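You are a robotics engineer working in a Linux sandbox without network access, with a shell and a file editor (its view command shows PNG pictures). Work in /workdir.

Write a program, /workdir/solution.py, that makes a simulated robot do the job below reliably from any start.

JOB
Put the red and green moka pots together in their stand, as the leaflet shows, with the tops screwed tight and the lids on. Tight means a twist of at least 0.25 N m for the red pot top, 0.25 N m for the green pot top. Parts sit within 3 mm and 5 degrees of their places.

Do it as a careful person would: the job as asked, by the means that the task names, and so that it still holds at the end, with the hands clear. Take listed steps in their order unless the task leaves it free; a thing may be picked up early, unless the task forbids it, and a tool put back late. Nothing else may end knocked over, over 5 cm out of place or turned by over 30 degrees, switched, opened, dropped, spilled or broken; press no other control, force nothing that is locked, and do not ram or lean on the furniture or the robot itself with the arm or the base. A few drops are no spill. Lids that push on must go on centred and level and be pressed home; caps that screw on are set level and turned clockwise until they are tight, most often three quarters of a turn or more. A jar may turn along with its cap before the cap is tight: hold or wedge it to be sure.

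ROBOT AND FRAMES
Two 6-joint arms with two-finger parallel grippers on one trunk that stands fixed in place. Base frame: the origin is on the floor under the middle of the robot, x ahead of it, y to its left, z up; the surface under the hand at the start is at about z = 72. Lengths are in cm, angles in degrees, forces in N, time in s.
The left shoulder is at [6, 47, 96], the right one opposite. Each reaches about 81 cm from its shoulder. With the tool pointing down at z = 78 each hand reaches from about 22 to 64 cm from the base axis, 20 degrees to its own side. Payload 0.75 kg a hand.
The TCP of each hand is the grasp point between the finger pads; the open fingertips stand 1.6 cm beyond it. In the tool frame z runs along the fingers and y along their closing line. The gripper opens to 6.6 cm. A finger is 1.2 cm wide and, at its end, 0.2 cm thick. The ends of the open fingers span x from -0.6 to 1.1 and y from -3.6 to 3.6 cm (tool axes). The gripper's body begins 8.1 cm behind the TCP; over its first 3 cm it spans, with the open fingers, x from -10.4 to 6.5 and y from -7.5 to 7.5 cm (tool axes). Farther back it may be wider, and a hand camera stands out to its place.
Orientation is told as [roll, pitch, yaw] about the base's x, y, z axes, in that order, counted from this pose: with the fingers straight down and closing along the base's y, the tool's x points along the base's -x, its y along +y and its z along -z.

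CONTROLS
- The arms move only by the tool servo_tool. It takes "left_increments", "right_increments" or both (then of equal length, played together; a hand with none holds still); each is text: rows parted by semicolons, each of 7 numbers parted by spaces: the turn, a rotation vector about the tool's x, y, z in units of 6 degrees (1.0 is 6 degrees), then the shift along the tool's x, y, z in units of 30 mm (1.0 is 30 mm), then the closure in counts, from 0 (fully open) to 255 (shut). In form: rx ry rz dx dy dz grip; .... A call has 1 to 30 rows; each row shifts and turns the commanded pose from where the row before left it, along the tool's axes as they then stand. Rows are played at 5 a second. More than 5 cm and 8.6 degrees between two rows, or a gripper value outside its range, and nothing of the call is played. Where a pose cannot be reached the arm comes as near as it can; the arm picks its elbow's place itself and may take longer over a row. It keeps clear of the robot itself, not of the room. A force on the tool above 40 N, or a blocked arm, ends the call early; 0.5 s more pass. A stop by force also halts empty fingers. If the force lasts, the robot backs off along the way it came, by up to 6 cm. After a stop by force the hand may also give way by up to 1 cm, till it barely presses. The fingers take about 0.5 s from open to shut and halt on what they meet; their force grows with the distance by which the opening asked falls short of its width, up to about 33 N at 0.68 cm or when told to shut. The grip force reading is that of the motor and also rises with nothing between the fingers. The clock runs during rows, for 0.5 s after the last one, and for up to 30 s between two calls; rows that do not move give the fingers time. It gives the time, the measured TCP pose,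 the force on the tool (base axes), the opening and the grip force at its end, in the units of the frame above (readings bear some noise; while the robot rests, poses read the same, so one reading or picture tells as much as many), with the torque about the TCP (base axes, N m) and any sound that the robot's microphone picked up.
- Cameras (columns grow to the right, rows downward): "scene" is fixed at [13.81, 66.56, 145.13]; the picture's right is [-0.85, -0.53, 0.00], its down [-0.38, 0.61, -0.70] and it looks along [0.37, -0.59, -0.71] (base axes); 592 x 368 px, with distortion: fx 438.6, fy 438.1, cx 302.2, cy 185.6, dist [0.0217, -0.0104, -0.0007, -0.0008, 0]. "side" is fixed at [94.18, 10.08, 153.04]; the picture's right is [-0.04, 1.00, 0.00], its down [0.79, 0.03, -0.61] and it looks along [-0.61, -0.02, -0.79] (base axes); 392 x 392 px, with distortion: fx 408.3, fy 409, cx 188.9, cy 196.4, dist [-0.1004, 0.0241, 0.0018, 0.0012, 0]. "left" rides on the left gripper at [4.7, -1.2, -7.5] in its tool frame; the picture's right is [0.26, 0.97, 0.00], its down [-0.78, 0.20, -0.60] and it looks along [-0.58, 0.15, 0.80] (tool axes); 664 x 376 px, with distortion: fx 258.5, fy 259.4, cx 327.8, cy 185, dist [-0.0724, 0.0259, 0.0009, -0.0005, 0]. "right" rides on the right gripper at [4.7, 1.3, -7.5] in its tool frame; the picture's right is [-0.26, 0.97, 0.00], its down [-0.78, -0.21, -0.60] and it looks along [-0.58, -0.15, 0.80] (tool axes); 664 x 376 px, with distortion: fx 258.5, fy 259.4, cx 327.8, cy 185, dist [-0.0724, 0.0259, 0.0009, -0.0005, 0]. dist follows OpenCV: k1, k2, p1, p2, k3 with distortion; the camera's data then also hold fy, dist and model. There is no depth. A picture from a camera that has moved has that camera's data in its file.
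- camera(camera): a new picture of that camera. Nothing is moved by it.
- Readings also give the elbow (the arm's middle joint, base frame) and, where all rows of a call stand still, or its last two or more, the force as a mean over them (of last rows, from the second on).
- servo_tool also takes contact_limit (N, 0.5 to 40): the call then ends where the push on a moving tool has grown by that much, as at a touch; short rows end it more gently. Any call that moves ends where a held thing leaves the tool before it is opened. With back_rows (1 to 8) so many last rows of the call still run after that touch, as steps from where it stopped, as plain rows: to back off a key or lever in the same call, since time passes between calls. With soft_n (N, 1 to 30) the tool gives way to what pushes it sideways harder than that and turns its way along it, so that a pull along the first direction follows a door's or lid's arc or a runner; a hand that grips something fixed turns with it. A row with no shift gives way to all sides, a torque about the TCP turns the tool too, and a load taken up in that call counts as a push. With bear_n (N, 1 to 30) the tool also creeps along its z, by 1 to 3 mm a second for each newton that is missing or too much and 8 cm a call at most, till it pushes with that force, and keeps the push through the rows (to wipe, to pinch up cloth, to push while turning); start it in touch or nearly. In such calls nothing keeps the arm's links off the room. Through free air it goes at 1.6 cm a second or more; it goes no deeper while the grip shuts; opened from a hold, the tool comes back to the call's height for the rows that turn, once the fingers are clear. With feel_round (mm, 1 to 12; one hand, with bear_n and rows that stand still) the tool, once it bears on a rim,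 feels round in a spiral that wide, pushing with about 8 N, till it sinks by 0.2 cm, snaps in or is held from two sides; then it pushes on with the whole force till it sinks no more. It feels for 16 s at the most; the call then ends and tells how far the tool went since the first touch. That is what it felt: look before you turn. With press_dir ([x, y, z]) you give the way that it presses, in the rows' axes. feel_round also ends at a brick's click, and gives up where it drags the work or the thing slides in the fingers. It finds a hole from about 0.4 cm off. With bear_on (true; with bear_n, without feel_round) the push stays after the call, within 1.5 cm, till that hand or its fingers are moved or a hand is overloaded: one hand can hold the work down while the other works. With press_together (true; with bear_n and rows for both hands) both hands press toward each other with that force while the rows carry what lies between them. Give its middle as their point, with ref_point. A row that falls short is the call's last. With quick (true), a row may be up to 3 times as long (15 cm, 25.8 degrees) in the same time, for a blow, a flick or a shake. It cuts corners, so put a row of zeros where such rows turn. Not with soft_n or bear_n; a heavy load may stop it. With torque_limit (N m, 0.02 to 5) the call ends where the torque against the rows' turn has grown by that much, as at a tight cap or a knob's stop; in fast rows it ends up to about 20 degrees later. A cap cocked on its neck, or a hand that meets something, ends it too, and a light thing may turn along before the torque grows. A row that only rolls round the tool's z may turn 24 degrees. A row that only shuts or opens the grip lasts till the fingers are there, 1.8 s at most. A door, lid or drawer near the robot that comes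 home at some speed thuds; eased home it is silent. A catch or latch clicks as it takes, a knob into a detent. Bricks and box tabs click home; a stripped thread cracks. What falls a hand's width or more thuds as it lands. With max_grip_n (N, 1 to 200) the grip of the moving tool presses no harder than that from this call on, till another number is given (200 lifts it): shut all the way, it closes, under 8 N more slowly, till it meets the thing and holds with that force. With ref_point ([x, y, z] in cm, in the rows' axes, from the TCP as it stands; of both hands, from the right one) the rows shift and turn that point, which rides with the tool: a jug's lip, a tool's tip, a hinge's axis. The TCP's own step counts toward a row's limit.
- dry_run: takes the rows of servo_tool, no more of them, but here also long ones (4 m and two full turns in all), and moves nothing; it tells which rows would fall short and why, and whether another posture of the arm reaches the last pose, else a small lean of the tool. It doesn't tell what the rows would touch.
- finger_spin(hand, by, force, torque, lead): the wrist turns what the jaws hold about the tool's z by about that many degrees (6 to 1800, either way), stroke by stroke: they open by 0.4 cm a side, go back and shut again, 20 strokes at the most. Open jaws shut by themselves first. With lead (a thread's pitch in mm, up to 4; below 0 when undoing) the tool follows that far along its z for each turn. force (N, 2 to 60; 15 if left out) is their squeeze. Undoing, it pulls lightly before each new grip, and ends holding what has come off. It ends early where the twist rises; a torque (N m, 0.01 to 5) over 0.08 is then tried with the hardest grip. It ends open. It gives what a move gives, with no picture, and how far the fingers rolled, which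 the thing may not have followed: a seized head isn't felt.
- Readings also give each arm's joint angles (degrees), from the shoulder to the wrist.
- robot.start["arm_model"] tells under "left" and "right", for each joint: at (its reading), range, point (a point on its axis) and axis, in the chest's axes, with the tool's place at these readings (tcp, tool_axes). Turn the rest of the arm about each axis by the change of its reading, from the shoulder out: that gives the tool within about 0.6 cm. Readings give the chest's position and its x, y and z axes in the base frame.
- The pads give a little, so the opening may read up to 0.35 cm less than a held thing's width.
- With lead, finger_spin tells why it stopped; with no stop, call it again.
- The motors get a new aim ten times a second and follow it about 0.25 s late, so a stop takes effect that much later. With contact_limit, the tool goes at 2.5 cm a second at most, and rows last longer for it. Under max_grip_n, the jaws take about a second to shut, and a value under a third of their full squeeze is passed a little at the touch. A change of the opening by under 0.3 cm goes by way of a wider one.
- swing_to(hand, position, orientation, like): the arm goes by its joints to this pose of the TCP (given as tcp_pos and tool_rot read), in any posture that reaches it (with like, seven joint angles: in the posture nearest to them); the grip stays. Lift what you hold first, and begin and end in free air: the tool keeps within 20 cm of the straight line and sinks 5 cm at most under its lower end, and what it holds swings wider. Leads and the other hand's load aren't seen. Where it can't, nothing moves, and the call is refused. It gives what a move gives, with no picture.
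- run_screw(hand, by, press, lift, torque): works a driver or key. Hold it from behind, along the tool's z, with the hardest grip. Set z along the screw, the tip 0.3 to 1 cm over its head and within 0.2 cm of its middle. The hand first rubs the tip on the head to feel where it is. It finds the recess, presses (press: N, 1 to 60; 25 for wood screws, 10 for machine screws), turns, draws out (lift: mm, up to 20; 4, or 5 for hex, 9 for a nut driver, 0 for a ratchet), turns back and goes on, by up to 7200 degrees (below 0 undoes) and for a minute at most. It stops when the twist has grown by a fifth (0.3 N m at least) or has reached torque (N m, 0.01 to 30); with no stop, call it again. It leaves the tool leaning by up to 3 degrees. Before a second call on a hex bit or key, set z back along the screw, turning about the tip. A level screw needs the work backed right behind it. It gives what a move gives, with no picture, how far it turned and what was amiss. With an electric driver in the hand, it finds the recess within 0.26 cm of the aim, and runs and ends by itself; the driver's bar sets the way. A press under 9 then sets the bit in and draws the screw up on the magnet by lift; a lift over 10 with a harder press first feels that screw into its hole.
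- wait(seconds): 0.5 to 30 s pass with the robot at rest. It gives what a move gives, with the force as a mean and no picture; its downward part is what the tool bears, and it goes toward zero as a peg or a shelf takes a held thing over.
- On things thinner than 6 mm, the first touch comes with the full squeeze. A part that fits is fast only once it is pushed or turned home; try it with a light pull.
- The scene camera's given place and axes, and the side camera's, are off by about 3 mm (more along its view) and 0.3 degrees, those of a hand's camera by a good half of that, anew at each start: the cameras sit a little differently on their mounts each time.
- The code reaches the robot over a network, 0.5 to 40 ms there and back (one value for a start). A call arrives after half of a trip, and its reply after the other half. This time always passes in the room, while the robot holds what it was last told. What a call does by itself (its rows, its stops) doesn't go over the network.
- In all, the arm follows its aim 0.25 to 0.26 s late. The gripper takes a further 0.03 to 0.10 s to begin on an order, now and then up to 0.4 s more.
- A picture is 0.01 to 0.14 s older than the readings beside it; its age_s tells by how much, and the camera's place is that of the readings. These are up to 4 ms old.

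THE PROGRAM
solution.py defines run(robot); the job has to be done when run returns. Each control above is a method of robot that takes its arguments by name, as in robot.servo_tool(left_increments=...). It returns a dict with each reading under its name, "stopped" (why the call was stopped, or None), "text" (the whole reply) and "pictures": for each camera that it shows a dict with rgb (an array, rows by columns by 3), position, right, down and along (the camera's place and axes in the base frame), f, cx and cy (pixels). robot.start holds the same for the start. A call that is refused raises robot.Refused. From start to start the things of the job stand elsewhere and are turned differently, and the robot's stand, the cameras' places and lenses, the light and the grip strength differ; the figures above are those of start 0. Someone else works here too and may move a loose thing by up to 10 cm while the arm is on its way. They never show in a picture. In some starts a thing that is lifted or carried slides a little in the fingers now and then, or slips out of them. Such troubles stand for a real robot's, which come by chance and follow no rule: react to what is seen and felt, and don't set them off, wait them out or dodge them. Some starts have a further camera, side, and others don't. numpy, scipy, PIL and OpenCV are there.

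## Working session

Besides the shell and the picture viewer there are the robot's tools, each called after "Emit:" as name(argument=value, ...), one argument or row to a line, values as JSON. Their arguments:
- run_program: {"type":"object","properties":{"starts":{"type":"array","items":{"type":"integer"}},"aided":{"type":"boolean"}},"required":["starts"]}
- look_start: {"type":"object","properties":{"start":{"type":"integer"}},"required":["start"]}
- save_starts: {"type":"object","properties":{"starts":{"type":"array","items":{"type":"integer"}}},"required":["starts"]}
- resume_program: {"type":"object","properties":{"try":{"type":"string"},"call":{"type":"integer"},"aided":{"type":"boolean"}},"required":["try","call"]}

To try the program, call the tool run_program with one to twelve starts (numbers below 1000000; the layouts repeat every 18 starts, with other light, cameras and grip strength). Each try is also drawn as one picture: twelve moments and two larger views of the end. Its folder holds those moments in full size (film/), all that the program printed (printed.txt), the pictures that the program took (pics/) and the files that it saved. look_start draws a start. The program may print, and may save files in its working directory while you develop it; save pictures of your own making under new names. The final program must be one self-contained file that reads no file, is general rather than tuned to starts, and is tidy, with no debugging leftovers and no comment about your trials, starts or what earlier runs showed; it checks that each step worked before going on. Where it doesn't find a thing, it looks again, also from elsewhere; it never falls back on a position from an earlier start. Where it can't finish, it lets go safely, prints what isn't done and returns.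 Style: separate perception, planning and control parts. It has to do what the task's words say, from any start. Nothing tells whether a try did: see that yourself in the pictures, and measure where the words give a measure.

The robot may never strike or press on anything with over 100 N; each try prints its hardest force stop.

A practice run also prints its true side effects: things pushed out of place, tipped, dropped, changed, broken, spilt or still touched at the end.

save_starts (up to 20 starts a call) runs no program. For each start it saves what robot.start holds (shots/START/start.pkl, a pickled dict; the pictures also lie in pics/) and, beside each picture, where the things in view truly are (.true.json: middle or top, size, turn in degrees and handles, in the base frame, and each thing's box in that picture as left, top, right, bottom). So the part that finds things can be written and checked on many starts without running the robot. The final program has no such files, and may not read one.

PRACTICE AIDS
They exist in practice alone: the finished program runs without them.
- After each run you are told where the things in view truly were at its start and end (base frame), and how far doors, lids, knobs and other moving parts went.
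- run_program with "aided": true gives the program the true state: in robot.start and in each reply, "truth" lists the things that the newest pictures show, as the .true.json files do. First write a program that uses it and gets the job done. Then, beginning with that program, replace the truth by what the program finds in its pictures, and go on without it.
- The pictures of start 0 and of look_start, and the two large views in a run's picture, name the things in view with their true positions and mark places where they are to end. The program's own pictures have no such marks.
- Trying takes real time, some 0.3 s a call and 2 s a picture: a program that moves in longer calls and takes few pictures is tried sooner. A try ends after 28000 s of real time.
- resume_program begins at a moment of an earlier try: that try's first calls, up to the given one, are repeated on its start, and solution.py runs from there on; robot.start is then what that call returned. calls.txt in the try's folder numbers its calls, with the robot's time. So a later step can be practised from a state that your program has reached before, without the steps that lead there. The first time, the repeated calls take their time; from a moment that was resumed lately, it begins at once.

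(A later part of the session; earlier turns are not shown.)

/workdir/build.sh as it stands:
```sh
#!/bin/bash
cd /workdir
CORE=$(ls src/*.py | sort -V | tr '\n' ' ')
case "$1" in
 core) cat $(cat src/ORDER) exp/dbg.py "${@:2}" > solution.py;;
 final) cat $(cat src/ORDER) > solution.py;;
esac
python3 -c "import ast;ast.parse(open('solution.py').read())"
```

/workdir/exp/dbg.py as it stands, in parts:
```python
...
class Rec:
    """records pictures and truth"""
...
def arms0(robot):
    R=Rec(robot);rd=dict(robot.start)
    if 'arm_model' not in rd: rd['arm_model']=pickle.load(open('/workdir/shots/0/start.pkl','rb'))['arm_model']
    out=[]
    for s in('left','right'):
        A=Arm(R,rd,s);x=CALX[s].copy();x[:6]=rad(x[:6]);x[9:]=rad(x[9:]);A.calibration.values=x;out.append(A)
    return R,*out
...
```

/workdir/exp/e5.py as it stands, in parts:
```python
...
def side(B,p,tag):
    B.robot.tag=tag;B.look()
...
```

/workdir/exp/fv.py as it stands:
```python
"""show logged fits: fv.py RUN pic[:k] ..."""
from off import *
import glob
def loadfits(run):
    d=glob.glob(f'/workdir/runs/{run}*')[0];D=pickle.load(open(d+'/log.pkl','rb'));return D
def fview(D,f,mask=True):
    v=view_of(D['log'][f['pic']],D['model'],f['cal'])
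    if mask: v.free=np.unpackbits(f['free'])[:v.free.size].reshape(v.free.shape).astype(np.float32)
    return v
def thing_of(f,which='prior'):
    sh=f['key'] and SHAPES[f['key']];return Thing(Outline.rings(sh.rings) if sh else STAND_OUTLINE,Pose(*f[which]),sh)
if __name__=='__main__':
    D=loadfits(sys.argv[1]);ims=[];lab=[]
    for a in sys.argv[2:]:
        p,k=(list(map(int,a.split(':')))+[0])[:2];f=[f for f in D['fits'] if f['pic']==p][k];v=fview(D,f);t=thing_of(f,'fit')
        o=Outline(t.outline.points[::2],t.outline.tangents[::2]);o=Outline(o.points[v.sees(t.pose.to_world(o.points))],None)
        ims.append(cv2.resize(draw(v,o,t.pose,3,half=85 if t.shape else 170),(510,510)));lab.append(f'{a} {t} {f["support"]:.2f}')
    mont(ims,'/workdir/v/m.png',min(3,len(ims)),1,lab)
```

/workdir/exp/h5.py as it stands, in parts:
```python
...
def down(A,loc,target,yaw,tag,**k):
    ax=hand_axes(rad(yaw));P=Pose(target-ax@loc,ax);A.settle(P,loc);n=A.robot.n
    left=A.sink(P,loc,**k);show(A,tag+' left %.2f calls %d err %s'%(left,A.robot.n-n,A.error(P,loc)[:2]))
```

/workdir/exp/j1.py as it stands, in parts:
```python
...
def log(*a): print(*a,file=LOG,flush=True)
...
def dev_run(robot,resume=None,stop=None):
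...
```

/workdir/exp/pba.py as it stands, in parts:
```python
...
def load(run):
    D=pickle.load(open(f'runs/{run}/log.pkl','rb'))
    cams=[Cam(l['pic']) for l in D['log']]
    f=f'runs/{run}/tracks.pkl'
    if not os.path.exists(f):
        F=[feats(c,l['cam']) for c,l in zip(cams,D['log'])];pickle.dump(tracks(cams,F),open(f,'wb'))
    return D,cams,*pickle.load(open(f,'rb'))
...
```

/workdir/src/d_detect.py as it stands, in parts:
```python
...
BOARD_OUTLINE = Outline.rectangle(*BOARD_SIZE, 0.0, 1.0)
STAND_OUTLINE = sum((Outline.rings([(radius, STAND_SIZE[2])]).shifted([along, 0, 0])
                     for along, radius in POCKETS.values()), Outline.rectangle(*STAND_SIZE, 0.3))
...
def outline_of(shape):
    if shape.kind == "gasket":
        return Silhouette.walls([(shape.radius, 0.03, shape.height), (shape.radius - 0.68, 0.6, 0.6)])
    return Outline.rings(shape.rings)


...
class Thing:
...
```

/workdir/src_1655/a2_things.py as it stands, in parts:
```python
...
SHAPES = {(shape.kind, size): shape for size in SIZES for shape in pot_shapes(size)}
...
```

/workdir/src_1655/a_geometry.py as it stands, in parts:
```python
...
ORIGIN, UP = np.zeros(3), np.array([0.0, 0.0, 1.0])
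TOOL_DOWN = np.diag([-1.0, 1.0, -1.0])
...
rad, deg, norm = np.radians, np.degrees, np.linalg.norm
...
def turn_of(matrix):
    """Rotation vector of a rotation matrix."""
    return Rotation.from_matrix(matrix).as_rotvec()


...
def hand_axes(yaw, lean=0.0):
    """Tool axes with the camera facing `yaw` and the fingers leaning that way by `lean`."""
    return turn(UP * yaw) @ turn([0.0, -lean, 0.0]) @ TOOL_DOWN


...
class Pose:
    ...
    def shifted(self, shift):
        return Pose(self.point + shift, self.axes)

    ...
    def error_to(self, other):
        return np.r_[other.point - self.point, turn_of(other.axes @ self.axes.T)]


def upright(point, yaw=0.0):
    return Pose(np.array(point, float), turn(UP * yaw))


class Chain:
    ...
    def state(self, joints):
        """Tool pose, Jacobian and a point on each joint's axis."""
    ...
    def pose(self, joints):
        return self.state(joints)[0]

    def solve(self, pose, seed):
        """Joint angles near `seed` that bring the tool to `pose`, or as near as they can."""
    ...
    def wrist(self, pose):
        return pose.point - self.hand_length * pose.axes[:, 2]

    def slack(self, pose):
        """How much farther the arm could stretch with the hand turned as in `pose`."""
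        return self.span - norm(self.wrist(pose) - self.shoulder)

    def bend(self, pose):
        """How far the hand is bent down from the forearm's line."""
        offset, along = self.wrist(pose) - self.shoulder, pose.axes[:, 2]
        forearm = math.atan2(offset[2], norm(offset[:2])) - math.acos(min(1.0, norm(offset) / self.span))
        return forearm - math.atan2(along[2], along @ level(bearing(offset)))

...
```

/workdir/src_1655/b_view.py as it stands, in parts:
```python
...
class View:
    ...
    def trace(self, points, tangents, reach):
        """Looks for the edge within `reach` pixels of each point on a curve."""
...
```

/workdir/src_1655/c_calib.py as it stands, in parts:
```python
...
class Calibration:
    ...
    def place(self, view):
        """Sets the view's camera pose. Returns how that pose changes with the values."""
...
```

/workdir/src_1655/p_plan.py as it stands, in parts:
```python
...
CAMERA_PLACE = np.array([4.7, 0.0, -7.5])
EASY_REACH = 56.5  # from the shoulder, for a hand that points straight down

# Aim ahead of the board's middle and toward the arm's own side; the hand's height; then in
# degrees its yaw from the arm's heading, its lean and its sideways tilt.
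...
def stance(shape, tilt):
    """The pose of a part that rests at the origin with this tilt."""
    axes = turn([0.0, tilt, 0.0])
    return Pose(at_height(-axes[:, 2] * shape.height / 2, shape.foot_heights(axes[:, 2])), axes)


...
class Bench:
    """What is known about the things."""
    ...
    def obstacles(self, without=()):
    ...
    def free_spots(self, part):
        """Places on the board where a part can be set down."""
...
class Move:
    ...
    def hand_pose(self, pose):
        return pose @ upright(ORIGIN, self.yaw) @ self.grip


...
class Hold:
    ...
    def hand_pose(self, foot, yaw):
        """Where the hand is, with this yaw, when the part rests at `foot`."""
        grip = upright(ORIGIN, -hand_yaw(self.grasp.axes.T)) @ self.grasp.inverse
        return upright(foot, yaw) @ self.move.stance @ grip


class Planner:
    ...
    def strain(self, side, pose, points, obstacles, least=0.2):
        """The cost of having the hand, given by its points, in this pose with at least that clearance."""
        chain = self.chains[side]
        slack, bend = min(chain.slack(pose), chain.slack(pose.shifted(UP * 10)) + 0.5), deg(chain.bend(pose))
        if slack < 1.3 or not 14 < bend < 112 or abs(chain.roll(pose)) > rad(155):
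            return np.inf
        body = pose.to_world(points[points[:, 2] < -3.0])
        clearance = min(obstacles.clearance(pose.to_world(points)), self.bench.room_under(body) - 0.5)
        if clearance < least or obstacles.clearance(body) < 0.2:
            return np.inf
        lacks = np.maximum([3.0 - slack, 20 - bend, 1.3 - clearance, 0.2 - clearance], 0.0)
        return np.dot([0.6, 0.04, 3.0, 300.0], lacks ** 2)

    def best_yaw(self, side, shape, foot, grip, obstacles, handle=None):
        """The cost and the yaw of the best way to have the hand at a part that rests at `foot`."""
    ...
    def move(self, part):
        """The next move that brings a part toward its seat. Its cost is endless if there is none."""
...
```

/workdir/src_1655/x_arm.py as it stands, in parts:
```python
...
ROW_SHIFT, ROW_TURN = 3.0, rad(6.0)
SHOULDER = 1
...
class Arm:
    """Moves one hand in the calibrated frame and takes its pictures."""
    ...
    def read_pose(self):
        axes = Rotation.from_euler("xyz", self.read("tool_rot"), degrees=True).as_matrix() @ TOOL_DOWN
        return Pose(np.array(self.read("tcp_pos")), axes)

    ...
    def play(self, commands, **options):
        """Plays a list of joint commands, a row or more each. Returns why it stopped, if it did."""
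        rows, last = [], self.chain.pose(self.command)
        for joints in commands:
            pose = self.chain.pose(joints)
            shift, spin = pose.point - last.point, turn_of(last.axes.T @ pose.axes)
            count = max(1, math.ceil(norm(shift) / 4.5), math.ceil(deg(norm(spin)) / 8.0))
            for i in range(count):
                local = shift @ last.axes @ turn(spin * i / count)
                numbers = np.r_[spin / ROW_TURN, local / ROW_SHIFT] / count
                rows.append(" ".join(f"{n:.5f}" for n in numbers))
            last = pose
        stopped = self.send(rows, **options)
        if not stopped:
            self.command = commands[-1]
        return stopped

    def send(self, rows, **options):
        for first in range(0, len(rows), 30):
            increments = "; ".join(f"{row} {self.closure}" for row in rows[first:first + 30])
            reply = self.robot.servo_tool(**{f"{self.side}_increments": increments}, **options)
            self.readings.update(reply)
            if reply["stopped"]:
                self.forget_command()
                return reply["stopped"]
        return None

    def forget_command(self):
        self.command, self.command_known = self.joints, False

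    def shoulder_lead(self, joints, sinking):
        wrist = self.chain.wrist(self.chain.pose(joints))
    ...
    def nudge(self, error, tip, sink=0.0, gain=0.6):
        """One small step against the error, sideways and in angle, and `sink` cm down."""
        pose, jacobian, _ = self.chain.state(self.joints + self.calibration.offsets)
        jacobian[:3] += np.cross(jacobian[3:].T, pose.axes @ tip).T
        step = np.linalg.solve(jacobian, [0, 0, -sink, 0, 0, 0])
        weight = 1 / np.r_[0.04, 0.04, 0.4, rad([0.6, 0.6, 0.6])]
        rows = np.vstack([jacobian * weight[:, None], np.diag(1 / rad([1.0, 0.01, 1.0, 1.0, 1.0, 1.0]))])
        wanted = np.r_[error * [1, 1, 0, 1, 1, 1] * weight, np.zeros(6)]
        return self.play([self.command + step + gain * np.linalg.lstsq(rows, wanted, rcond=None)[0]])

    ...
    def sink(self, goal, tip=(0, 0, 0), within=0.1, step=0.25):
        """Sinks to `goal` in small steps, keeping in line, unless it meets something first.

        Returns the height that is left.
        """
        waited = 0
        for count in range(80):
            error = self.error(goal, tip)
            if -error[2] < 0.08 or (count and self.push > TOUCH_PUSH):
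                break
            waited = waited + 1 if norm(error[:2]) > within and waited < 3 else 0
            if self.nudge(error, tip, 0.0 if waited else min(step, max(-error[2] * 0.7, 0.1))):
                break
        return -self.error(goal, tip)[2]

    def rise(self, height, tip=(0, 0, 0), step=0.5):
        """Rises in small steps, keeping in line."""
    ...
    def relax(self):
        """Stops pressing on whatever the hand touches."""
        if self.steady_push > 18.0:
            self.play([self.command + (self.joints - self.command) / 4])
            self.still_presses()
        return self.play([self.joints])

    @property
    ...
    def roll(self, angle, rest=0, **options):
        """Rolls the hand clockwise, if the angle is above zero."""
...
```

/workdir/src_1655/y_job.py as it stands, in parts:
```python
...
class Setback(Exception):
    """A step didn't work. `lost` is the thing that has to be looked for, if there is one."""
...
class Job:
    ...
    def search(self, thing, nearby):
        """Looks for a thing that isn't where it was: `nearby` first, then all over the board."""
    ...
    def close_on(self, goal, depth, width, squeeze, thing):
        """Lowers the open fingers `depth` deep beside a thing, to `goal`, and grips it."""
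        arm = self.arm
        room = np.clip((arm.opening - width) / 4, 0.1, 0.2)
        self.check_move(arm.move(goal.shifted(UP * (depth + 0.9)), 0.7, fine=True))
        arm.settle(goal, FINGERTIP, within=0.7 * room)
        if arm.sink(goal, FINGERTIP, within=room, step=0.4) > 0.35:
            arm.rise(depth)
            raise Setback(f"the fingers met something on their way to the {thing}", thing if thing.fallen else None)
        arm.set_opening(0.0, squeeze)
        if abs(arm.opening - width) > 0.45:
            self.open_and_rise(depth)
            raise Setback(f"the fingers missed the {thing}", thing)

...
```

View /workdir/runs/040_start172/film.png

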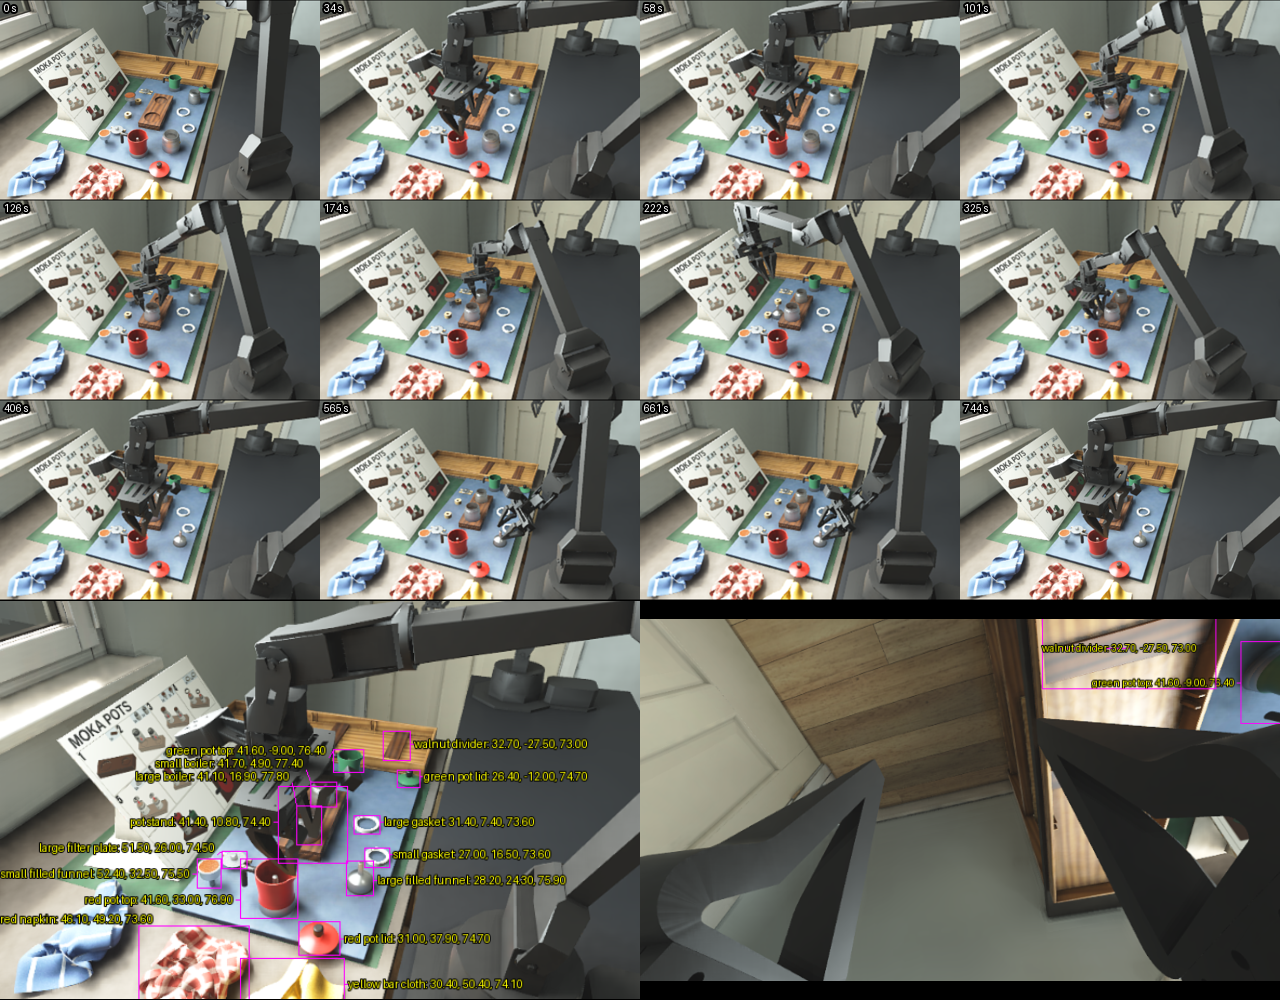

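```bash
cd /workdir && cat > exp/rlx.py <<'EOF'
"""motion during relax before letting go"""
import sys,glob,re,numpy as np,collections
from scipy.spatial.transform import Rotation
np.set_printoptions(precision=2,suppress=True,linewidth=200)
rows=collections.defaultdict(list)
for r in sys.argv[1:]:
  for d in sorted(glob.glob(f'/workdir/runs/{r}*')):
    T={}
    for l in open(d+'/trace.txt'):
        m=re.match(r'(\d+) \w+ (\w+) rows \d+ (\{.*?\}) p (\[.*?\]) rot (\[.*?\]) F (\[.*?\])',l)
        T[int(m[1])]=(m[2],m[3],np.array(eval(m[4])),np.array(eval(m[5])),np.array(eval(m[6])))
    for l in open(d+'/log.txt'):
        m=re.search(r'#(\d+)\] put_in_place/let_go (\w+) (\w+) .* t(\d+) y',l)
        if not m: continue
        n=int(m[1])-1
        while 'max_grip' not in T.get(n,'  ')[1]: n-=1
        if n-2 not in T: continue
        tip=lambda k:T[k][2]+Rotation.from_euler('xyz',T[k][3],degrees=True).apply([0,0,-1.8])
        u=T[n][2]-[6,47 if T[n][0]=='left' else -47,0];u[2]=0;u/=np.linalg.norm(u);B=np.array([u,[-u[1],u[0],0],[0,0,1]])
        rows[m[3]].append((*(B@(tip(n-1)-tip(n-2))),*(B@(tip(n)-tip(n-1))),T[n-1][4][2],int(m[4]),d[-12:]+' '+m[2][0]+' '+T[n][0][0]))
for k,v in rows.items():
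    a=np.array([x[:8] for x in v]);print(k,len(v),'relax out/side/up | open out/side/up | Fz');print(np.percentile(a[:,:7],[5,25,50,75,95],axis=0))
    for x in v:
        if x[7]>1 and k in('gasket','plate'): print('    ',np.array(x[:8]),x[8])
EOF
python3 exp/rlx.py 037 038 040
cd exp; python3 - <<'EOF'
from fv import *
D=loadfits('040_start172');l=D['log'][-1];rd=dict(l['read']);rd['arm_model']=D['model'];A=Arm(None,rd,'left');c=A.chain
print(deg(c.limits).T,c.span,c.shoulder,c.hand_length)
for z in (80.6,79.08,75):
    P=Pose(np.array([27.12,24.48,z]),Rotation.from_euler('xyz',[-.9,-45.3,31],degrees=True).as_matrix()@TOOL_DOWN);j=c.solve(P,c.home);print(deg(j),c.pose(j).error_to(P),c.wrist(P),c.slack(P),deg(c.bend(P)),c.state(j)[2].round(1).tolist())
EOF
sed -n '353,362p' /workdir/runs/040_start172/calls.txt | cut -c1-300;  awk '$1>=353 && $1<=366 || $1>=437 && $1<=442' /workdir/runs/040_start172/trace.txt | cut -c1-420
```

```text
boiler 72 relax out/side/up | open out/side/up | Fz
[[-0.1  -0.01 -0.03 -0.14 -0.06 -0.23 -0.79]
 [-0.02 -0.   -0.01 -0.03  0.03 -0.01  0.8 ]
 [-0.    0.01  0.   -0.    0.12 -0.    1.9 ]
 [ 0.01  0.02  0.01  0.01  0.2   0.02  3.32]
 [ 0.07  0.12  0.08  0.09  0.31  0.03  7.65]]
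gasket 75 relax out/side/up | open out/side/up | Fz
[[-0.09 -0.02 -0.02 -0.09 -0.01 -0.1  -0.23]
 [-0.04  0.    0.   -0.03  0.04 -0.01  1.  ]
 [-0.01  0.02  0.01  0.    0.11  0.    1.9 ]
 [ 0.    0.06  0.04  0.05  0.19  0.02  3.5 ]
 [ 0.11  0.15  0.25  0.11  0.33  0.09  6.33]]
     [-0.01  0.16  0.1   0.03 -0.   -0.05  1.7   6.  ] 037_start140 l l
     [-0.01 -0.02  0.03 -0.01  0.18  0.    1.8   6.  ] 037_start143 s l
     [ 0.01  0.1   0.13 -0.    0.    0.01  1.7   7.  ] 037_start144 s l
     [-0.05  0.03  0.06  0.05  0.   -0.01  3.3   4.  ] 038_start152 s l
     [-0.01  0.02  0.01  0.04  0.09  0.    3.2   4.  ] 038_start153 l l
     [ 0.01 -0.01  0.   -0.02  0.01 -0.01  3.6   7.  ] 038_start159 s l
     [-0.01 -0.01  0.   -0.03  0.01 -0.01  3.2   4.  ] 038_start159 s l
     [ 0.   -0.    0.    0.01 -0.07  0.03  6.6   4.  ] 038_start161 s l
     [-0.03  0.01  0.02 -0.07  0.1   0.04  0.8   5.  ] 040_start162 s l
     [-0.03  0.02 -0.01 -0.23  0.2  -0.29  4.3   3.  ] 040_start164 l l
     [-0.02  0.02  0.03  0.03  0.15  0.04  0.8   5.  ] 040_start167 s l
     [-0.02  0.02  0.03 -0.1   0.21 -0.1   4.9   4.  ] 040_start167 s l
plate 72 relax out/side/up | open out/side/up | Fz
[[-0.11 -0.01 -0.02 -0.05 -0.2  -0.05 -1.28]
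 [-0.03  0.   -0.01 -0.01  0.01 -0.    1.  ]
 [-0.01  0.02  0.01  0.01  0.03  0.01  2.9 ]
 [ 0.01  0.06  0.02  0.04  0.14  0.03  6.12]
 [ 0.19  0.13  0.22  0.13  0.31  0.08  9.54]]
     [-0.06  0.   -0.06 -0.03 -0.26  0.03  8.2   7.  ] 037_start143 s r
     [-0.03 -0.    0.   -0.01  0.53  0.02  9.4  10.  ] 038_start152 s r
     [ 0.01  0.   -0.01 -0.06  0.01 -0.02  1.    5.  ] 038_start159 s l
     [ 0.27  0.12  0.23  0.12  0.01 -0.03  1.    2.  ] 040_start170 l l
     [0.24 0.12 0.26 0.01 0.03 0.01 1.   3.  ] 040_start170 l l
     [0.15 0.08 0.22 0.09 0.03 0.01 0.   3.  ] 040_start170 l l
     [ 0.24  0.1   0.39  0.14  0.01 -0.06  1.1   4.  ] 040_start170 l l
top 68 relax out/side/up | open out/side/up | Fz
[[-0.18 -0.03 -0.03 -0.2  -0.1  -0.42 -3.19]
 [-0.04 -0.01 -0.   -0.04 -0.01 -0.08  0.  ]
 [-0.    0.    0.    0.    0.04 -0.01  2.1 ]
 [ 0.01  0.01  0.02  0.04  0.12  0.02  4.43]
 [ 0.06  0.06  0.05  0.1   0.21  0.04  9.96]]
lid 68 relax out/side/up | open out/side/up | Fz
[[-0.08 -0.03 -0.04 -0.2  -0.08 -0.38  0.2 ]
 [-0.03 -0.01 -0.   -0.05 -0.03 -0.09  2.  ]
 [-0.   -0.    0.   -0.01 -0.   -0.01  4.7 ]
 [ 0.01  0.01  0.01  0.01  0.01  0.    7.53]
 [ 0.09  0.04  0.04  0.08  0.07  0.02 12.26]]
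[[-175. -104.    2. -175. -105. -175.]
 [ 175.   70.  178.  175.  126.  175.]] 60.583270419587635 [ 5.99 47.   96.03] 19.970693528267862
[ 73.4   22.88 129.96 -56.09  56.45 148.63] [ 0.  0. -0.  0. -0.  0.] [14.79 17.44 94.65] 29.70826796708779 41.02133995072575 [[6.0, 47.0, 91.2], [6.0, 47.0, 96.0], [10.9, 30.6, 121.3], [13.5, 21.8, 103.6], [14.8, 17.4, 94.7], [21.3, 21.1, 87.3]]
[ 73.4   25.8  129.73 -57.63  54.98 151.35] [ 0.  0. -0.  0. -0.  0.] [14.79 17.44 93.13] 29.602874789835713 38.32783924126352 [[6.0, 47.0, 91.2], [6.0, 47.0, 96.0], [11.3, 29.3, 120.4], [13.6, 21.4, 102.2], [14.8, 17.4, 93.1], [21.3, 21.1, 85.8]]
[ 73.4   33.87 128.31 -61.91  51.63 158.51] [ 0. -0. -0.  0. -0.  0.] [14.79 17.44 89.05] 28.95841232730674 31.66002774449393 [[6.0, 47.0, 91.2], [6.0, 47.0, 96.0], [12.2, 26.2, 117.6], [13.9, 20.4, 98.6], [14.8, 17.4, 89.1], [21.3, 21.1, 81.7]]
353 463.6 s servo_tool
354 464.3 s servo_tool
355 465.0 s servo_tool
356 465.7 s servo_tool
357 466.4 s servo_tool
358 467.2 s servo_tool
359 467.9 s servo_tool
360 468.6 s servo_tool
361 469.3 s servo_tool
362 470.1 s servo_tool
353 servo_tool left rows 3 {} p [27.23, 24.61, 79.3] rot [-1.0, -45.5, 31.0] F [-0.3, 2.1, 4.1] M [0.2, -0.12, 0.15] w 6.22 0.0 []
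354 servo_tool left rows 1 {} p [27.21, 24.6, 79.27] rot [-1.0, -45.5, 30.9] F [0.4, 4.8, 5.3] M [0.09, -0.07, 0.08] w 6.22 0.0 []
355 servo_tool left rows 1 {} p [27.21, 24.52, 79.29] rot [-1.2, -45.5, 31.2] F [-1.4, 5.6, 3.1] M [0.14, -0.09, 0.03] w 6.22 0.0 []
356 servo_tool left rows 1 {} p [27.13, 24.46, 79.27] rot [-1.3, -45.4, 31.2] F [-0.1, 5.4, 2.0] M [-0.03, 0.03, -0.08] w 6.22 0.1 []
357 servo_tool left rows 1 {} p [27.12, 24.41, 79.27] rot [-1.4, -45.4, 31.3] F [-1.1, 5.8, 4.6] M [0.01, -0.06, -0.01] w 6.22 0.0 []
358 servo_tool left rows 1 {} p [27.11, 24.4, 79.27] rot [-1.4, -45.3, 31.3] F [0.3, 5.5, 3.8] M [0.04, -0.05, 0.01] w 6.22 0.2 []
359 servo_tool left rows 1 {} p [27.11, 24.38, 79.27] rot [-1.4, -45.3, 31.3] F [-0.7, 4.9, 3.2] M [0.02, -0.05, 0.02] w 6.22 0.1 []
360 servo_tool left rows 1 {} p [27.11, 24.36, 79.27] rot [-1.4, -45.3, 31.3] F [-0.6, 4.0, 3.1] M [0.03, -0.04, -0.04] w 6.22 0.0 []
361 servo_tool left rows 1 {} p [27.11, 24.35, 79.27] rot [-1.5, -45.3, 31.3] F [-0.4, 3.6, 2.9] M [0.02, -0.01, -0.02] w 6.22 0.1 []
362 servo_tool left rows 1 {} p [27.12, 24.3, 79.27] rot [-1.5, -45.3, 31.3] F [-0.4, 4.0, 2.9] M [0.05, 0.0, -0.01] w 6.22 0.1 []
363 servo_tool left rows 1 {} p [27.12, 24.29, 79.27] rot [-1.5, -45.3, 31.3] F [-0.2, 3.0, 2.9] M [0.04, -0.03, -0.03] w 6.22 0.1 []
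364 servo_tool left rows 1 {} p [27.12, 24.28, 79.27] rot [-1.5, -45.3, 31.4] F [-0.2, 3.2, 3.6] M [0.03, -0.01, -0.02] w 6.22 0.1 []
365 servo_tool left rows 1 {} p [27.12, 24.26, 79.26] rot [-1.5, -45.3, 31.4] F [-0.6, 2.8, 3.0] M [0.08, 0.01, -0.01] w 6.22 0.1 []
366 servo_tool left rows 1 {} p [27.12, 24.25, 79.26] rot [-1.5, -45.3, 31.4] F [-1.1, 2.9, 3.0] M [0.03, 0.03, -0.03] w 6.22 0.0 []
437 servo_tool left rows 11 {} p [22.43, -7.25, 114.66] rot [-58.3, -12.2, 45.9] F [-0.2, 11.0, -3.5] M [0.19, 0.07, 0.21] w 6.22 0.1 []
438 servo_tool left rows 28 {} p [15.74, -12.04, 124.85] rot [-63.6, -16.7, 42.0] F [1.5, 7.4, -3.8] M [-0.16, -0.14, -0.1] w 6.22 0.1 []
439 servo_tool left rows 27 {} p [26.87, 24.5, 80.17] rot [-1.1, -45.1, 31.1] F [-1.8, 1.9, 3.8] M [0.21, -0.09, 0.16] w 6.22 0.1 []
440 servo_tool left rows 2 {} p [27.14, 24.56, 79.22] rot [-0.9, -45.1, 30.9] F [-3.3, 4.8, 4.1] M [0.17, -0.08, 0.17] w 6.22 0.2 []
441 servo_tool left rows 1 {} p [27.15, 24.46, 79.21] rot [-1.0, -45.1, 31.0] F [-2.9, 4.5, 3.8] M [0.07, -0.02, 0.05] w 6.22 0.1 []
442 servo_tool left rows 1 {} p [27.2, 24.45, 79.08] rot [-1.0, -45.2, 31.1] F [-1.4, 5.6, 4.4] M [-0.11, 0.09, 0.02] w 6.22 0.1 []
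```

```bash
cd /workdir/exp && cat > trim.py <<'EOF'
from fv import *
import os
W=[]
for d in sorted(glob.glob('/workdir/runs/%s*'%sys.argv[1])):
    D=pickle.load(open(d+'/log.pkl','rb'));S=pickle.load(open(d+'/states.pkl','rb'));R={'left':[],'right':[]}
    for l in D['log']:
        rd=dict(l['read']);rd['arm_model']=D['model'];A=Arm(None,rd,l['cam']);W.append(A.chain.wrist(A.read_pose))
        if l['n'] in S and len(S[l['n']]['placed'])<9: R[l['cam']].append(deg(S[l['n']]['arms'][l['cam']][1]-A.joints))
    for s in R:
        if R[s]: print(d[-3:],s[0],len(R[s]),'mean',np.mean(R[s],0),'sd',np.std(R[s],0))
W=np.array(W);W=W[W[:,2]<101];print(W[np.argsort(W[:,0])][:10])
EOF
python3 trim.py 040; cat > /workdir/exp/dry1.py <<'EOF'
def run(robot):
    R,L,Rt=arms0(robot)
    for A,y in ((L,24),(L,5),(L,36),(Rt,-5)):
        for x,lean,yaw in ((27,45,30),(30,45,0),(33,45,0),(36,45,0),(27,30,0),(25,15,0),(23,0,0),(23,0,120)):
            goal=Pose(np.array([x,y,90.]),hand_axes(rad(yaw)*(1 if A is Rt or yaw<90 else -1),rad(lean)))
            poses=[goal]+[goal.shifted(-UP*k) for k in range(1,17)];last=A.read_pose;rows=[]
            for p in poses:
                n=np.r_[turn_of(last.axes.T@p.axes)/ROW_TURN,(p.point-last.point)@last.axes/ROW_SHIFT];rows.append(' '.join('%.4f'%v for v in n)+' 0');last=p
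            try: t=robot.dry_run(**{A.side+'_increments':'; '.join(rows)})['text']
            except Exception as e: t=str(e)
            print(A.side[0],x,y,lean,yaw,A.chain.wrist(goal).round(0),t[:110].replace('\n',' '))
EOF
cd /workdir && ./build.sh core exp/dry1.py
```

```text
162 l 8 mean [ 0.08 -1.67 -0.39  0.57 -0.03 -0.12] sd [0.04 0.24 0.33 0.21 0.31 0.25]
162 r 3 mean [ 0.09 -2.94 -0.28  0.34  0.18 -0.13] sd [0.02 0.2  0.46 0.38 0.25 0.31]
163 l 7 mean [ 0.15 -1.33 -0.88  0.36  0.24  0.3 ] sd [0.09 0.26 0.32 0.16 0.26 0.09]
163 r 3 mean [ 0.01 -2.47 -0.85  0.49  0.11 -0.04] sd [0.02 0.18 0.76 0.13 0.35 0.13]
164 l 5 mean [ 0.19 -1.73 -1.01  0.58  0.36  0.02] sd [0.08 0.16 0.3  0.15 0.28 0.09]
164 r 7 mean [ 0.18 -2.58  0.17  0.36 -0.08  0.07] sd [0.09 0.34 0.36 0.2  0.25 0.22]
165 l 9 mean [ 0.14 -1.63  0.5   0.46 -0.33 -0.18] sd [0.07 0.73 0.36 0.19 0.34 0.16]
165 r 3 mean [ 0.2  -2.36 -0.72 -0.06  0.13  0.13] sd [0.08 0.11 0.71 0.29 0.42 0.23]
166 l 6 mean [ 0.1  -1.7  -0.2   0.62 -0.2   0.05] sd [0.08 0.19 0.2  0.07 0.25 0.15]
166 r 3 mean [ 0.19 -2.65 -0.48  0.33  0.02  0.17] sd [0.07 0.16 0.34 0.11 0.03 0.06]
167 l 10 mean [ 0.13 -1.71 -0.54  0.34  0.36  0.25] sd [0.12 0.16 0.29 0.22 0.28 0.23]
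167 r 3 mean [ 0.05 -2.64  0.2   0.58 -0.27 -0.12] sd [0.06 0.26 0.53 0.28 0.33 0.19]
168 l 7 mean [-0.07 -1.82 -0.86  0.16  0.18  0.16] sd [0.07 0.27 0.51 0.22 0.2  0.34]
168 r 5 mean [-0.07 -2.09 -0.45  0.2  -0.17 -0.47] sd [0.12 0.15 0.61 0.16 0.38 0.11]
169 l 7 mean [ 0.14 -2.25  0.11  0.24 -0.02 -0.1 ] sd [0.09 0.34 0.45 0.23 0.41 0.2 ]
169 r 3 mean [ 0.06 -2.34 -1.21  0.12  0.11 -0.06] sd [0.08 0.12 0.61 0.17 0.18 0.18]
170 l 12 mean [-0.01 -2.5   0.77  0.6  -0.34 -0.49] sd [0.05 0.45 0.52 0.3  0.3  0.27]
170 r 3 mean [-0.12 -2.38 -0.91 -0.13  0.13  0.1 ] sd [0.09 0.16 0.84 0.2  0.39 0.22]
171 l 9 mean [-0.01 -2.02  0.15  0.28 -0.15  0.15] sd [0.05 0.36 0.45 0.22 0.3  0.18]
171 r 2 mean [-0.2  -3.   -0.28  0.3  -0.06 -0.33] sd [0.01 0.24 0.4  0.13 0.28 0.13]
172 l 2 mean [ 0.23 -1.98 -0.27  0.67  0.14  0.19] sd [0.03 0.38 0.12 0.04 0.1  0.18]
172 r 3 mean [-0.11 -2.05 -0.26 -0.17 -0.35  0.2 ] sd [0.08 0.1  0.13 0.17 0.09 0.18]
177 l 8 mean [ 0.15 -2.16  0.24  0.51  0.01 -0.02] sd [0.09 0.29 0.33 0.22 0.3  0.21]
177 r 1 mean [-0.29 -1.89 -1.1   0.15  0.15  0.28] sd [0. 0. 0. 0. 0. 0.]
[[ 23.22  -7.15  99.8 ]
 [ 23.39  -7.11  96.25]
 [ 25.34  23.49  98.09]
 [ 25.94  33.73  96.4 ]
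 [ 26.12  33.54 100.21]
 [ 26.21  42.54  96.55]
 [ 26.24  42.2  100.37]
 [ 26.34  -7.74  97.36]
 [ 26.69  -6.98  97.14]
 [ 26.69 -17.89  98.17]]
```

Emit:
run_program(
  starts=[172],
  aided=true,
)

```text
start 172: the program ran to its end; ended at 0 s after 32 calls; force stops 0; side effects: none; picture: runs/041_start172/film.png
truly, at the start (base frame, cm): pot stand middle [41.5, 10.8, 74.4], turned -87.0 degrees; large boiler middle [30.5, 27.7, 76.3], turned -86.0 degrees; large filled funnel middle [53.8, 9.6, 75.9], turned 49.0 degrees; large gasket middle [31.4, 7.4, 73.6], turned -157.0 degrees; large filter plate middle [51.5, 26.0, 74.5], turned -90.0 degrees; red pot lid middle [31.0, 37.9, 74.7], turned -152.0 degrees; small boiler middle [29.0, -1.7, 75.9], turned -90.0 degrees; small filled funnel middle [52.4, 32.5, 75.5], turned -85.0 degrees; small gasket middle [27.0, 16.5, 73.6], turned -165.0 degrees; small filter plate middle [51.5, -2.0, 74.5], turned -90.0 degrees; green pot lid middle [26.4, -12.0, 74.7], turned 67.0 degrees; red pot top middle [41.6, 33.0, 76.9], turned 180.0 degrees; green pot top middle [41.6, -9.0, 76.4], turned 180.0 degrees; walnut divider middle [32.7, -27.5, 73.0], turned -90.0 degrees; moka parts board middle [40.0, 12.0, 73.4], turned -90.0 degrees; walnut divider middle [50.0, -27.5, 73.0], turned -90.0 degrees
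truly, at the end (base frame, cm): pot stand middle [41.5, 10.8, 74.4], turned -87.0 degrees; large boiler middle [30.5, 27.7, 76.3], turned -86.0 degrees; large filled funnel middle [53.8, 9.6, 75.9], turned 49.0 degrees; large gasket middle [31.4, 7.4, 73.6], turned -157.0 degrees; large filter plate middle [51.5, 26.0, 74.5], turned -90.0 degrees; red pot lid middle [31.0, 37.9, 74.7], turned -152.0 degrees; small boiler middle [29.0, -1.7, 75.9], turned -90.0 degrees; small filled funnel middle [52.4, 32.5, 75.5], turned -85.0 degrees; small gasket middle [27.0, 16.5, 73.6], turned -165.0 degrees; small filter plate middle [51.5, -2.0, 74.5], turned -90.0 degrees; green pot lid middle [26.4, -12.0, 74.7], turned 67.0 degrees; red pot top middle [41.6, 33.0, 76.9], turned 180.0 degrees; green pot top middle [41.6, -9.0, 76.4], turned 180.0 degrees; walnut divider middle [32.7, -27.5, 73.0], turned -90.0 degrees; moka parts board middle [40.0, 12.0, 73.4], turned -90.0 degrees; walnut divider middle [50.0, -27.5, 73.0], turned -90.0 degrees
l 25 5 15 0 [ 20.   5. 109.] left hand would fall short: row 15, 16, 17 (row 15: the arm would meet the robot's body; short by 1.1 cm and 0
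l 23 5 0 0 [ 23.   5. 110.] left hand would fall short: row 16, 17 (row 16: the arm would meet the robot's body; short by 0.8 cm and 0.0 d
l 23 5 0 120 [ 23.   5. 110.] left hand would fall short: row 12, 13, 14, 15, 16, 17 (row 12: the arm would meet the robot's body; short by 
l 27 36 45 30 [ 15.  29. 104.] left hand would fall short: row 13, 14, 15, 16, 17 (row 13: the arm would meet the robot's body; short by 0.9 
l 30 36 45 0 [ 16.  36. 104.] left hand would fall short: row 12, 13, 14, 15, 16, 17 (row 12: joint 6 at its end (1 is at the shoulder); sho
l 33 36 45 0 [ 19.  36. 104.] left hand would fall short: row 13, 14, 15, 16, 17 (row 13: joint 6 at its end (1 is at the shoulder); short b
l 36 36 45 0 [ 22.  36. 104.] left hand would fall short: row 15, 16, 17 (row 15: joint 6 at its end (1 is at the shoulder); short by 1.3 cm
l 27 36 30 0 [ 17.  36. 107.] left hand would fall short: row 12, 13, 14, 15, 16, 17 (row 12: the arm would meet the robot's body; short by 
l 25 36 15 0 [ 20.  36. 109.] left hand would fall short: row 14, 15, 16, 17 (row 14: the arm would meet the robot's body; short by 0.8 cm a
l 23 36 0 0 [ 23.  36. 110.] left hand would fall short: row 16, 17 (row 16: the arm would meet the robot's body; short by 1.2 cm and 0.0 d
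l 23 36 0 120 [ 23.  36. 110.] left hand would fall short: row 11, 12, 13, 14, 15, 16, 17 (row 11: the arm would meet the robot's body; short
r 27 -5 45 30 [ 15. -12. 104.] right hand would fall short: row 10, 11, 12, 13, 14, 15, 16, 17 (row 10: the arm would meet the robot's body; 
r 30 -5 45 0 [ 16.  -5. 104.] right hand would fall short: row 16, 17 (row 16: the arm would meet the robot's body; short by 0.7 cm and 0.0 
r 33 -5 45 0 [ 19.  -5. 104.] every row is in reach
r 36 -5 45 0 [ 22.  -5. 104.] every row is in reach
r 27 -5 30 0 [ 17.  -5. 107.] right hand would fall short: row 13, 14, 15, 16, 17 (row 13: the arm would meet the robot's body; short by 0.8
r 25 -5 15 0 [ 20.  -5. 109.] right hand would fall short: row 15, 16, 17 (row 15: the arm would meet the robot's body; short by 1.2 cm and 
r 23 -5 0 0 [ 23.  -5. 110.] right hand would fall short: row 16, 17 (row 16: the arm would meet the robot's body; short by 0.8 cm and 0.0 
r 23 -5 0 120 [ 23.  -5. 110.] right hand would fall short: row 12, 13, 14, 15, 16, 17 (row 12: the arm would meet the robot's body; short by
```

```bash
cd /workdir && python3 - <<'EOF'
import sys;sys.path.insert(0,'exp');from sub import *
f='src/x_arm.py'
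sub(f,'''        if not stopped:
            self.command = commands[-1]
        return stopped
''','''        if not stopped:
            self.command = commands[-1]
        if len(commands) > 1:
            self.trims = []
        return stopped
''')
sub(f,'''        self.command, self.command_known = self.joints, False
''','''        self.command, self.command_known = self.joints, False
        self.trims = []  # of the joints' commands from their readings, at each small step since the last long move
''')
sub(f,'''        """One small step against the error, sideways and in angle, and `sink` cm down."""
''','''        """One small step against the error, sideways and in angle, and `sink` cm down."""
        self.trims.append(self.command - self.joints)
''')
sub(f,'''                break
            waited = waited''','''                break
            if self.read_pose.point[2] - self.chain.pose(self.command).point[2] > 4.0:  # the robot holds the arm back
                self.forget_command()
                break
            waited = waited''')
sub(f,'''        """Stops pressing on whatever the hand touches."""''','''        """Stops pressing on whatever the hand touches, and leaves the joints the trim that keeps it in place."""''')
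sub(f,'''        return self.play([self.joints])
''','''        return self.play([self.joints + np.median(self.trims or [0.0], axis=0) * (np.arange(6) != SHOULDER)])
''')
f='src/p_plan.py'
sub(f,'''EASY_REACH = 56.5  # from the shoulder, for a hand that points straight down
''','''EASY_REACH = 56.5  # from the shoulder, for a hand that points straight down
TRUNK_ROOM = 15.0  # the wrist stays so far ahead of the shoulders
''')
sub(f,'''collections.defaultdict(list)

''','''collections.defaultdict(list)
        self.blocked = []  # poses that a hand didn't get to

''')
sub(f,'''        if slack < 1.3 or not 14 < bend < 112 or abs(chain.roll(pose)) > rad(155):
''','''        ahead = (chain.wrist(pose) - chain.shoulder)[0]
        if slack < 1.3 or not 14 < bend < 112 or abs(chain.roll(pose)) > rad(155) or ahead < TRUNK_ROOM:
''')
sub(f,'''        lacks = np.maximum([3.0 - slack, 20 - bend, 1.3 - clearance, 0.2 - clearance], 0.0)
        return np.dot([0.6, 0.04, 3.0, 300.0], lacks ** 2)
''','''        blocked = sum(norm(pose.point - other.point) < 2.0 and norm(pose.axes - other.axes) < 0.6
                      for other in self.blocked)
        lacks = np.maximum([3.0 - slack, 20 - bend, 1.3 - clearance, 0.2 - clearance, blocked], 0.0)
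        return np.dot([0.6, 0.04, 3.0, 300.0, 4.0], lacks ** 2)
''')
sub('src/y_job.py','''            arm.rise(depth)
            raise Setback(f"the fingers met''','''            arm.rise(depth)
            self.planner.blocked.append(goal)
            raise Setback(f"the fingers met''')
EOF
awk 'length>120{print FILENAME": "FNR}' src/*.py
cd exp && cat > pl6.py <<'EOF'
from off import *
SS=pickle.load(open('/workdir/runs/040_start172/states.pkl','rb'));D=pickle.load(open('/workdir/runs/040_start172/log.pkl','rb'))
rd=dict(D['log'][0]['read']);rd['arm_model']=D['model'];ch={s:Arm(None,rd,s).chain for s in('left','right')}
for n in (248,350):
    S=SS[n]
    b=Bench(Thing(BOARD_OUTLINE,Pose(*S['board'])),Thing(STAND_OUTLINE,Pose(*S['stand'])),{SHAPES[k]:Thing(outline_of(SHAPES[k]),Pose(*p),SHAPES[k]) for k,p in S['parts'].items()});b.placed={SHAPES[k] for k in S['placed']}
    P=Planner(ch,b);part=b.parts[SHAPES['funnel','large']]
    for k in range(4):
        t=time.time();m=P.move(part);h=m.hand_pose(part.pose)
        print(n,m.side,'cost %.0f'%m.cost,m.spot,'hand tilt %.0f stance %.0f'%(deg(h.tilt),deg(math.atan2(m.stance.axes[0,2],m.stance.axes[2,2]))),m.side and ch[m.side].wrist(h),'%.1fs'%(time.time()-t))
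        if m.spot is None: break
        yaw=P.best_yaw(m.side,part.shape,m.spot,m.stance@m.grip,b.obstacles([part]))[1];part.pose=upright(m.spot,yaw)@m.stance
    print([s[:2].round().tolist() for s in b.free_spots(part)])
EOF
python3 pl6.py
```

```text
248 left cost 124 [28.22 24.37 73.31] hand tilt 7 stance 180 [50.55 15.99 95.5 ] 0.4s
248 left cost 76 [28.49  0.37 73.31] hand tilt 48 stance -100 [21.51 10.31 88.64] 0.5s
248 left cost 60 [42.2  26.53 73.31] hand tilt 19 stance -66 [32.36  8.97 95.53] 0.3s
248 left cost 80 [52.6  -9.36 73.31] hand tilt 3 stance -100 [40.97 29.82 96.86] 0.3s
[[53.0, -9.0], [51.0, -9.0], [53.0, -7.0], [51.0, -7.0], [33.0, -8.0], [33.0, -6.0], [31.0, -6.0], [35.0, -4.0], [33.0, -4.0], [31.0, -4.0], [29.0, -4.0], [35.0, -2.0], [33.0, -2.0], [31.0, -2.0], [29.0, -2.0], [32.0, 0.0], [30.0, 0.0], [28.0, 0.0], [32.0, 20.0], [32.0, 22.0], [30.0, 22.0], [34.0, 24.0], [32.0, 24.0], [30.0, 24.0], [28.0, 24.0], [44.0, 27.0], [42.0, 27.0], [38.0, 26.0], [36.0, 26.0], [34.0, 26.0], [32.0, 26.0], [30.0, 26.0], [28.0, 26.0], [34.0, 28.0], [32.0, 28.0], [30.0, 28.0], [28.0, 28.0], [32.0, 30.0], [30.0, 30.0], [28.0, 30.0]]
350 left cost 76 [28.49  0.37 73.31] hand tilt 44 stance -100 [21.01 11.97 89.56] 0.5s
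350 left cost 60 [42.2  26.53 73.31] hand tilt 19 stance -66 [33.79  8.17 95.53] 0.2s
350 left cost 64 [32.58 -7.58 73.31] hand tilt 0 stance -66 [41.35 28.79 96.89] 0.3s
350 left cost 6 None hand tilt 30 stance 0 [26.93  4.01 94.08] 0.3s
[[53.0, -9.0], [51.0, -9.0], [53.0, -7.0], [51.0, -7.0], [33.0, -8.0], [33.0, -6.0], [31.0, -6.0], [35.0, -4.0], [33.0, -4.0], [31.0, -4.0], [29.0, -4.0], [35.0, -2.0], [33.0, -2.0], [31.0, -2.0], [29.0, -2.0], [32.0, 0.0], [30.0, 0.0], [28.0, 0.0], [32.0, 20.0], [32.0, 22.0], [30.0, 22.0], [34.0, 24.0], [32.0, 24.0], [30.0, 24.0], [28.0, 24.0], [44.0, 27.0], [42.0, 27.0], [38.0, 26.0], [36.0, 26.0], [34.0, 26.0], [32.0, 26.0], [30.0, 26.0], [28.0, 26.0], [34.0, 28.0], [32.0, 28.0], [30.0, 28.0], [28.0, 28.0], [32.0, 30.0], [30.0, 30.0], [28.0, 30.0]]
```

```bash
cd /workdir && cat > exp/go2.py <<'EOF'
Rec.limit=540
def run(robot): dev_run(robot,('040_start172',350),lambda j:SHAPES['funnel','large'] in j.bench.placed)
EOF
./build.sh core exp/j1.py exp/go2.py
```

```text
(no output)
```

Emit:
resume_program(
  try="040_start172",
  call=350,
  aided=true,
)

```text
start 172: the program ran to its end; ended at 791 s after 252 calls; force stops 0; side effects: none; picture: runs/042_start172/film.png
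truly, at the start (base frame, cm): pot stand middle [41.5, 10.8, 74.4], turned -87.0 degrees; large boiler middle [30.5, 27.7, 76.3], turned -86.0 degrees; large filled funnel middle [53.8, 9.6, 75.9], turned 49.0 degrees; large gasket middle [31.4, 7.4, 73.6], turned -157.0 degrees; large filter plate middle [51.5, 26.0, 74.5], turned -90.0 degrees; red pot lid middle [31.0, 37.9, 74.7], turned -152.0 degrees; small boiler middle [29.0, -1.7, 75.9], turned -90.0 degrees; small filled funnel middle [52.4, 32.5, 75.5], turned -85.0 degrees; small gasket middle [27.0, 16.5, 73.6], turned -165.0 degrees; small filter plate middle [51.5, -2.0, 74.5], turned -90.0 degrees; green pot lid middle [26.4, -12.0, 74.7], turned 67.0 degrees; red pot top middle [41.6, 33.0, 76.9], turned 180.0 degrees; green pot top middle [41.6, -9.0, 76.4], turned 180.0 degrees; walnut divider middle [32.7, -27.5, 73.0], turned -90.0 degrees; moka parts board middle [40.0, 12.0, 73.4], turned -90.0 degrees; walnut divider middle [50.0, -27.5, 73.0], turned -90.0 degrees
truly, at the end (base frame, cm): pot stand middle [41.4, 10.8, 74.4], turned -87.0 degrees; large boiler middle [41.1, 16.8, 77.8], turned -87.0 degrees; large filled funnel middle [41.1, 16.8, 78.4], turned -142.0 degrees; large gasket middle [31.4, 7.4, 73.6], turned -157.0 degrees; large filter plate middle [51.5, 26.0, 74.5], turned -90.0 degrees; red pot lid middle [31.0, 37.9, 74.7], turned -152.0 degrees; small boiler middle [41.7, 4.9, 77.4], turned -75.0 degrees; small filled funnel middle [52.4, 32.5, 75.5], turned -85.0 degrees; small gasket middle [27.0, 16.5, 73.6], turned -165.0 degrees; small filter plate middle [51.5, -2.0, 74.5], turned -90.0 degrees; green pot lid middle [26.4, -12.0, 74.7], turned 67.0 degrees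; red pot top middle [41.6, 33.0, 76.9], turned -180.0 degrees; green pot top middle [41.6, -9.0, 76.4], turned -180.0 degrees; yellow bar cloth middle [30.4, 50.4, 74.1]; red napkin middle [46.1, 49.2, 73.6]; walnut divider middle [32.7, -27.5, 73.0], turned -90.0 degrees
Setback: the fingers met something on their way to the large funnel
Setback: the left hand didn't get where it was sent
Setback: the fingers missed the large funnel
Stopped: dev stop
Not done: the large gasket isn't in its place; the large plate isn't in its place; the large top isn't in its place; the large lid isn't in its place; the small funnel isn't in its place; the small gasket isn't in its place; the small plate isn't in its place; the small top isn't in its place; the small lid isn't in its place
calls 252 pics 55 t 790.8 real 206
```

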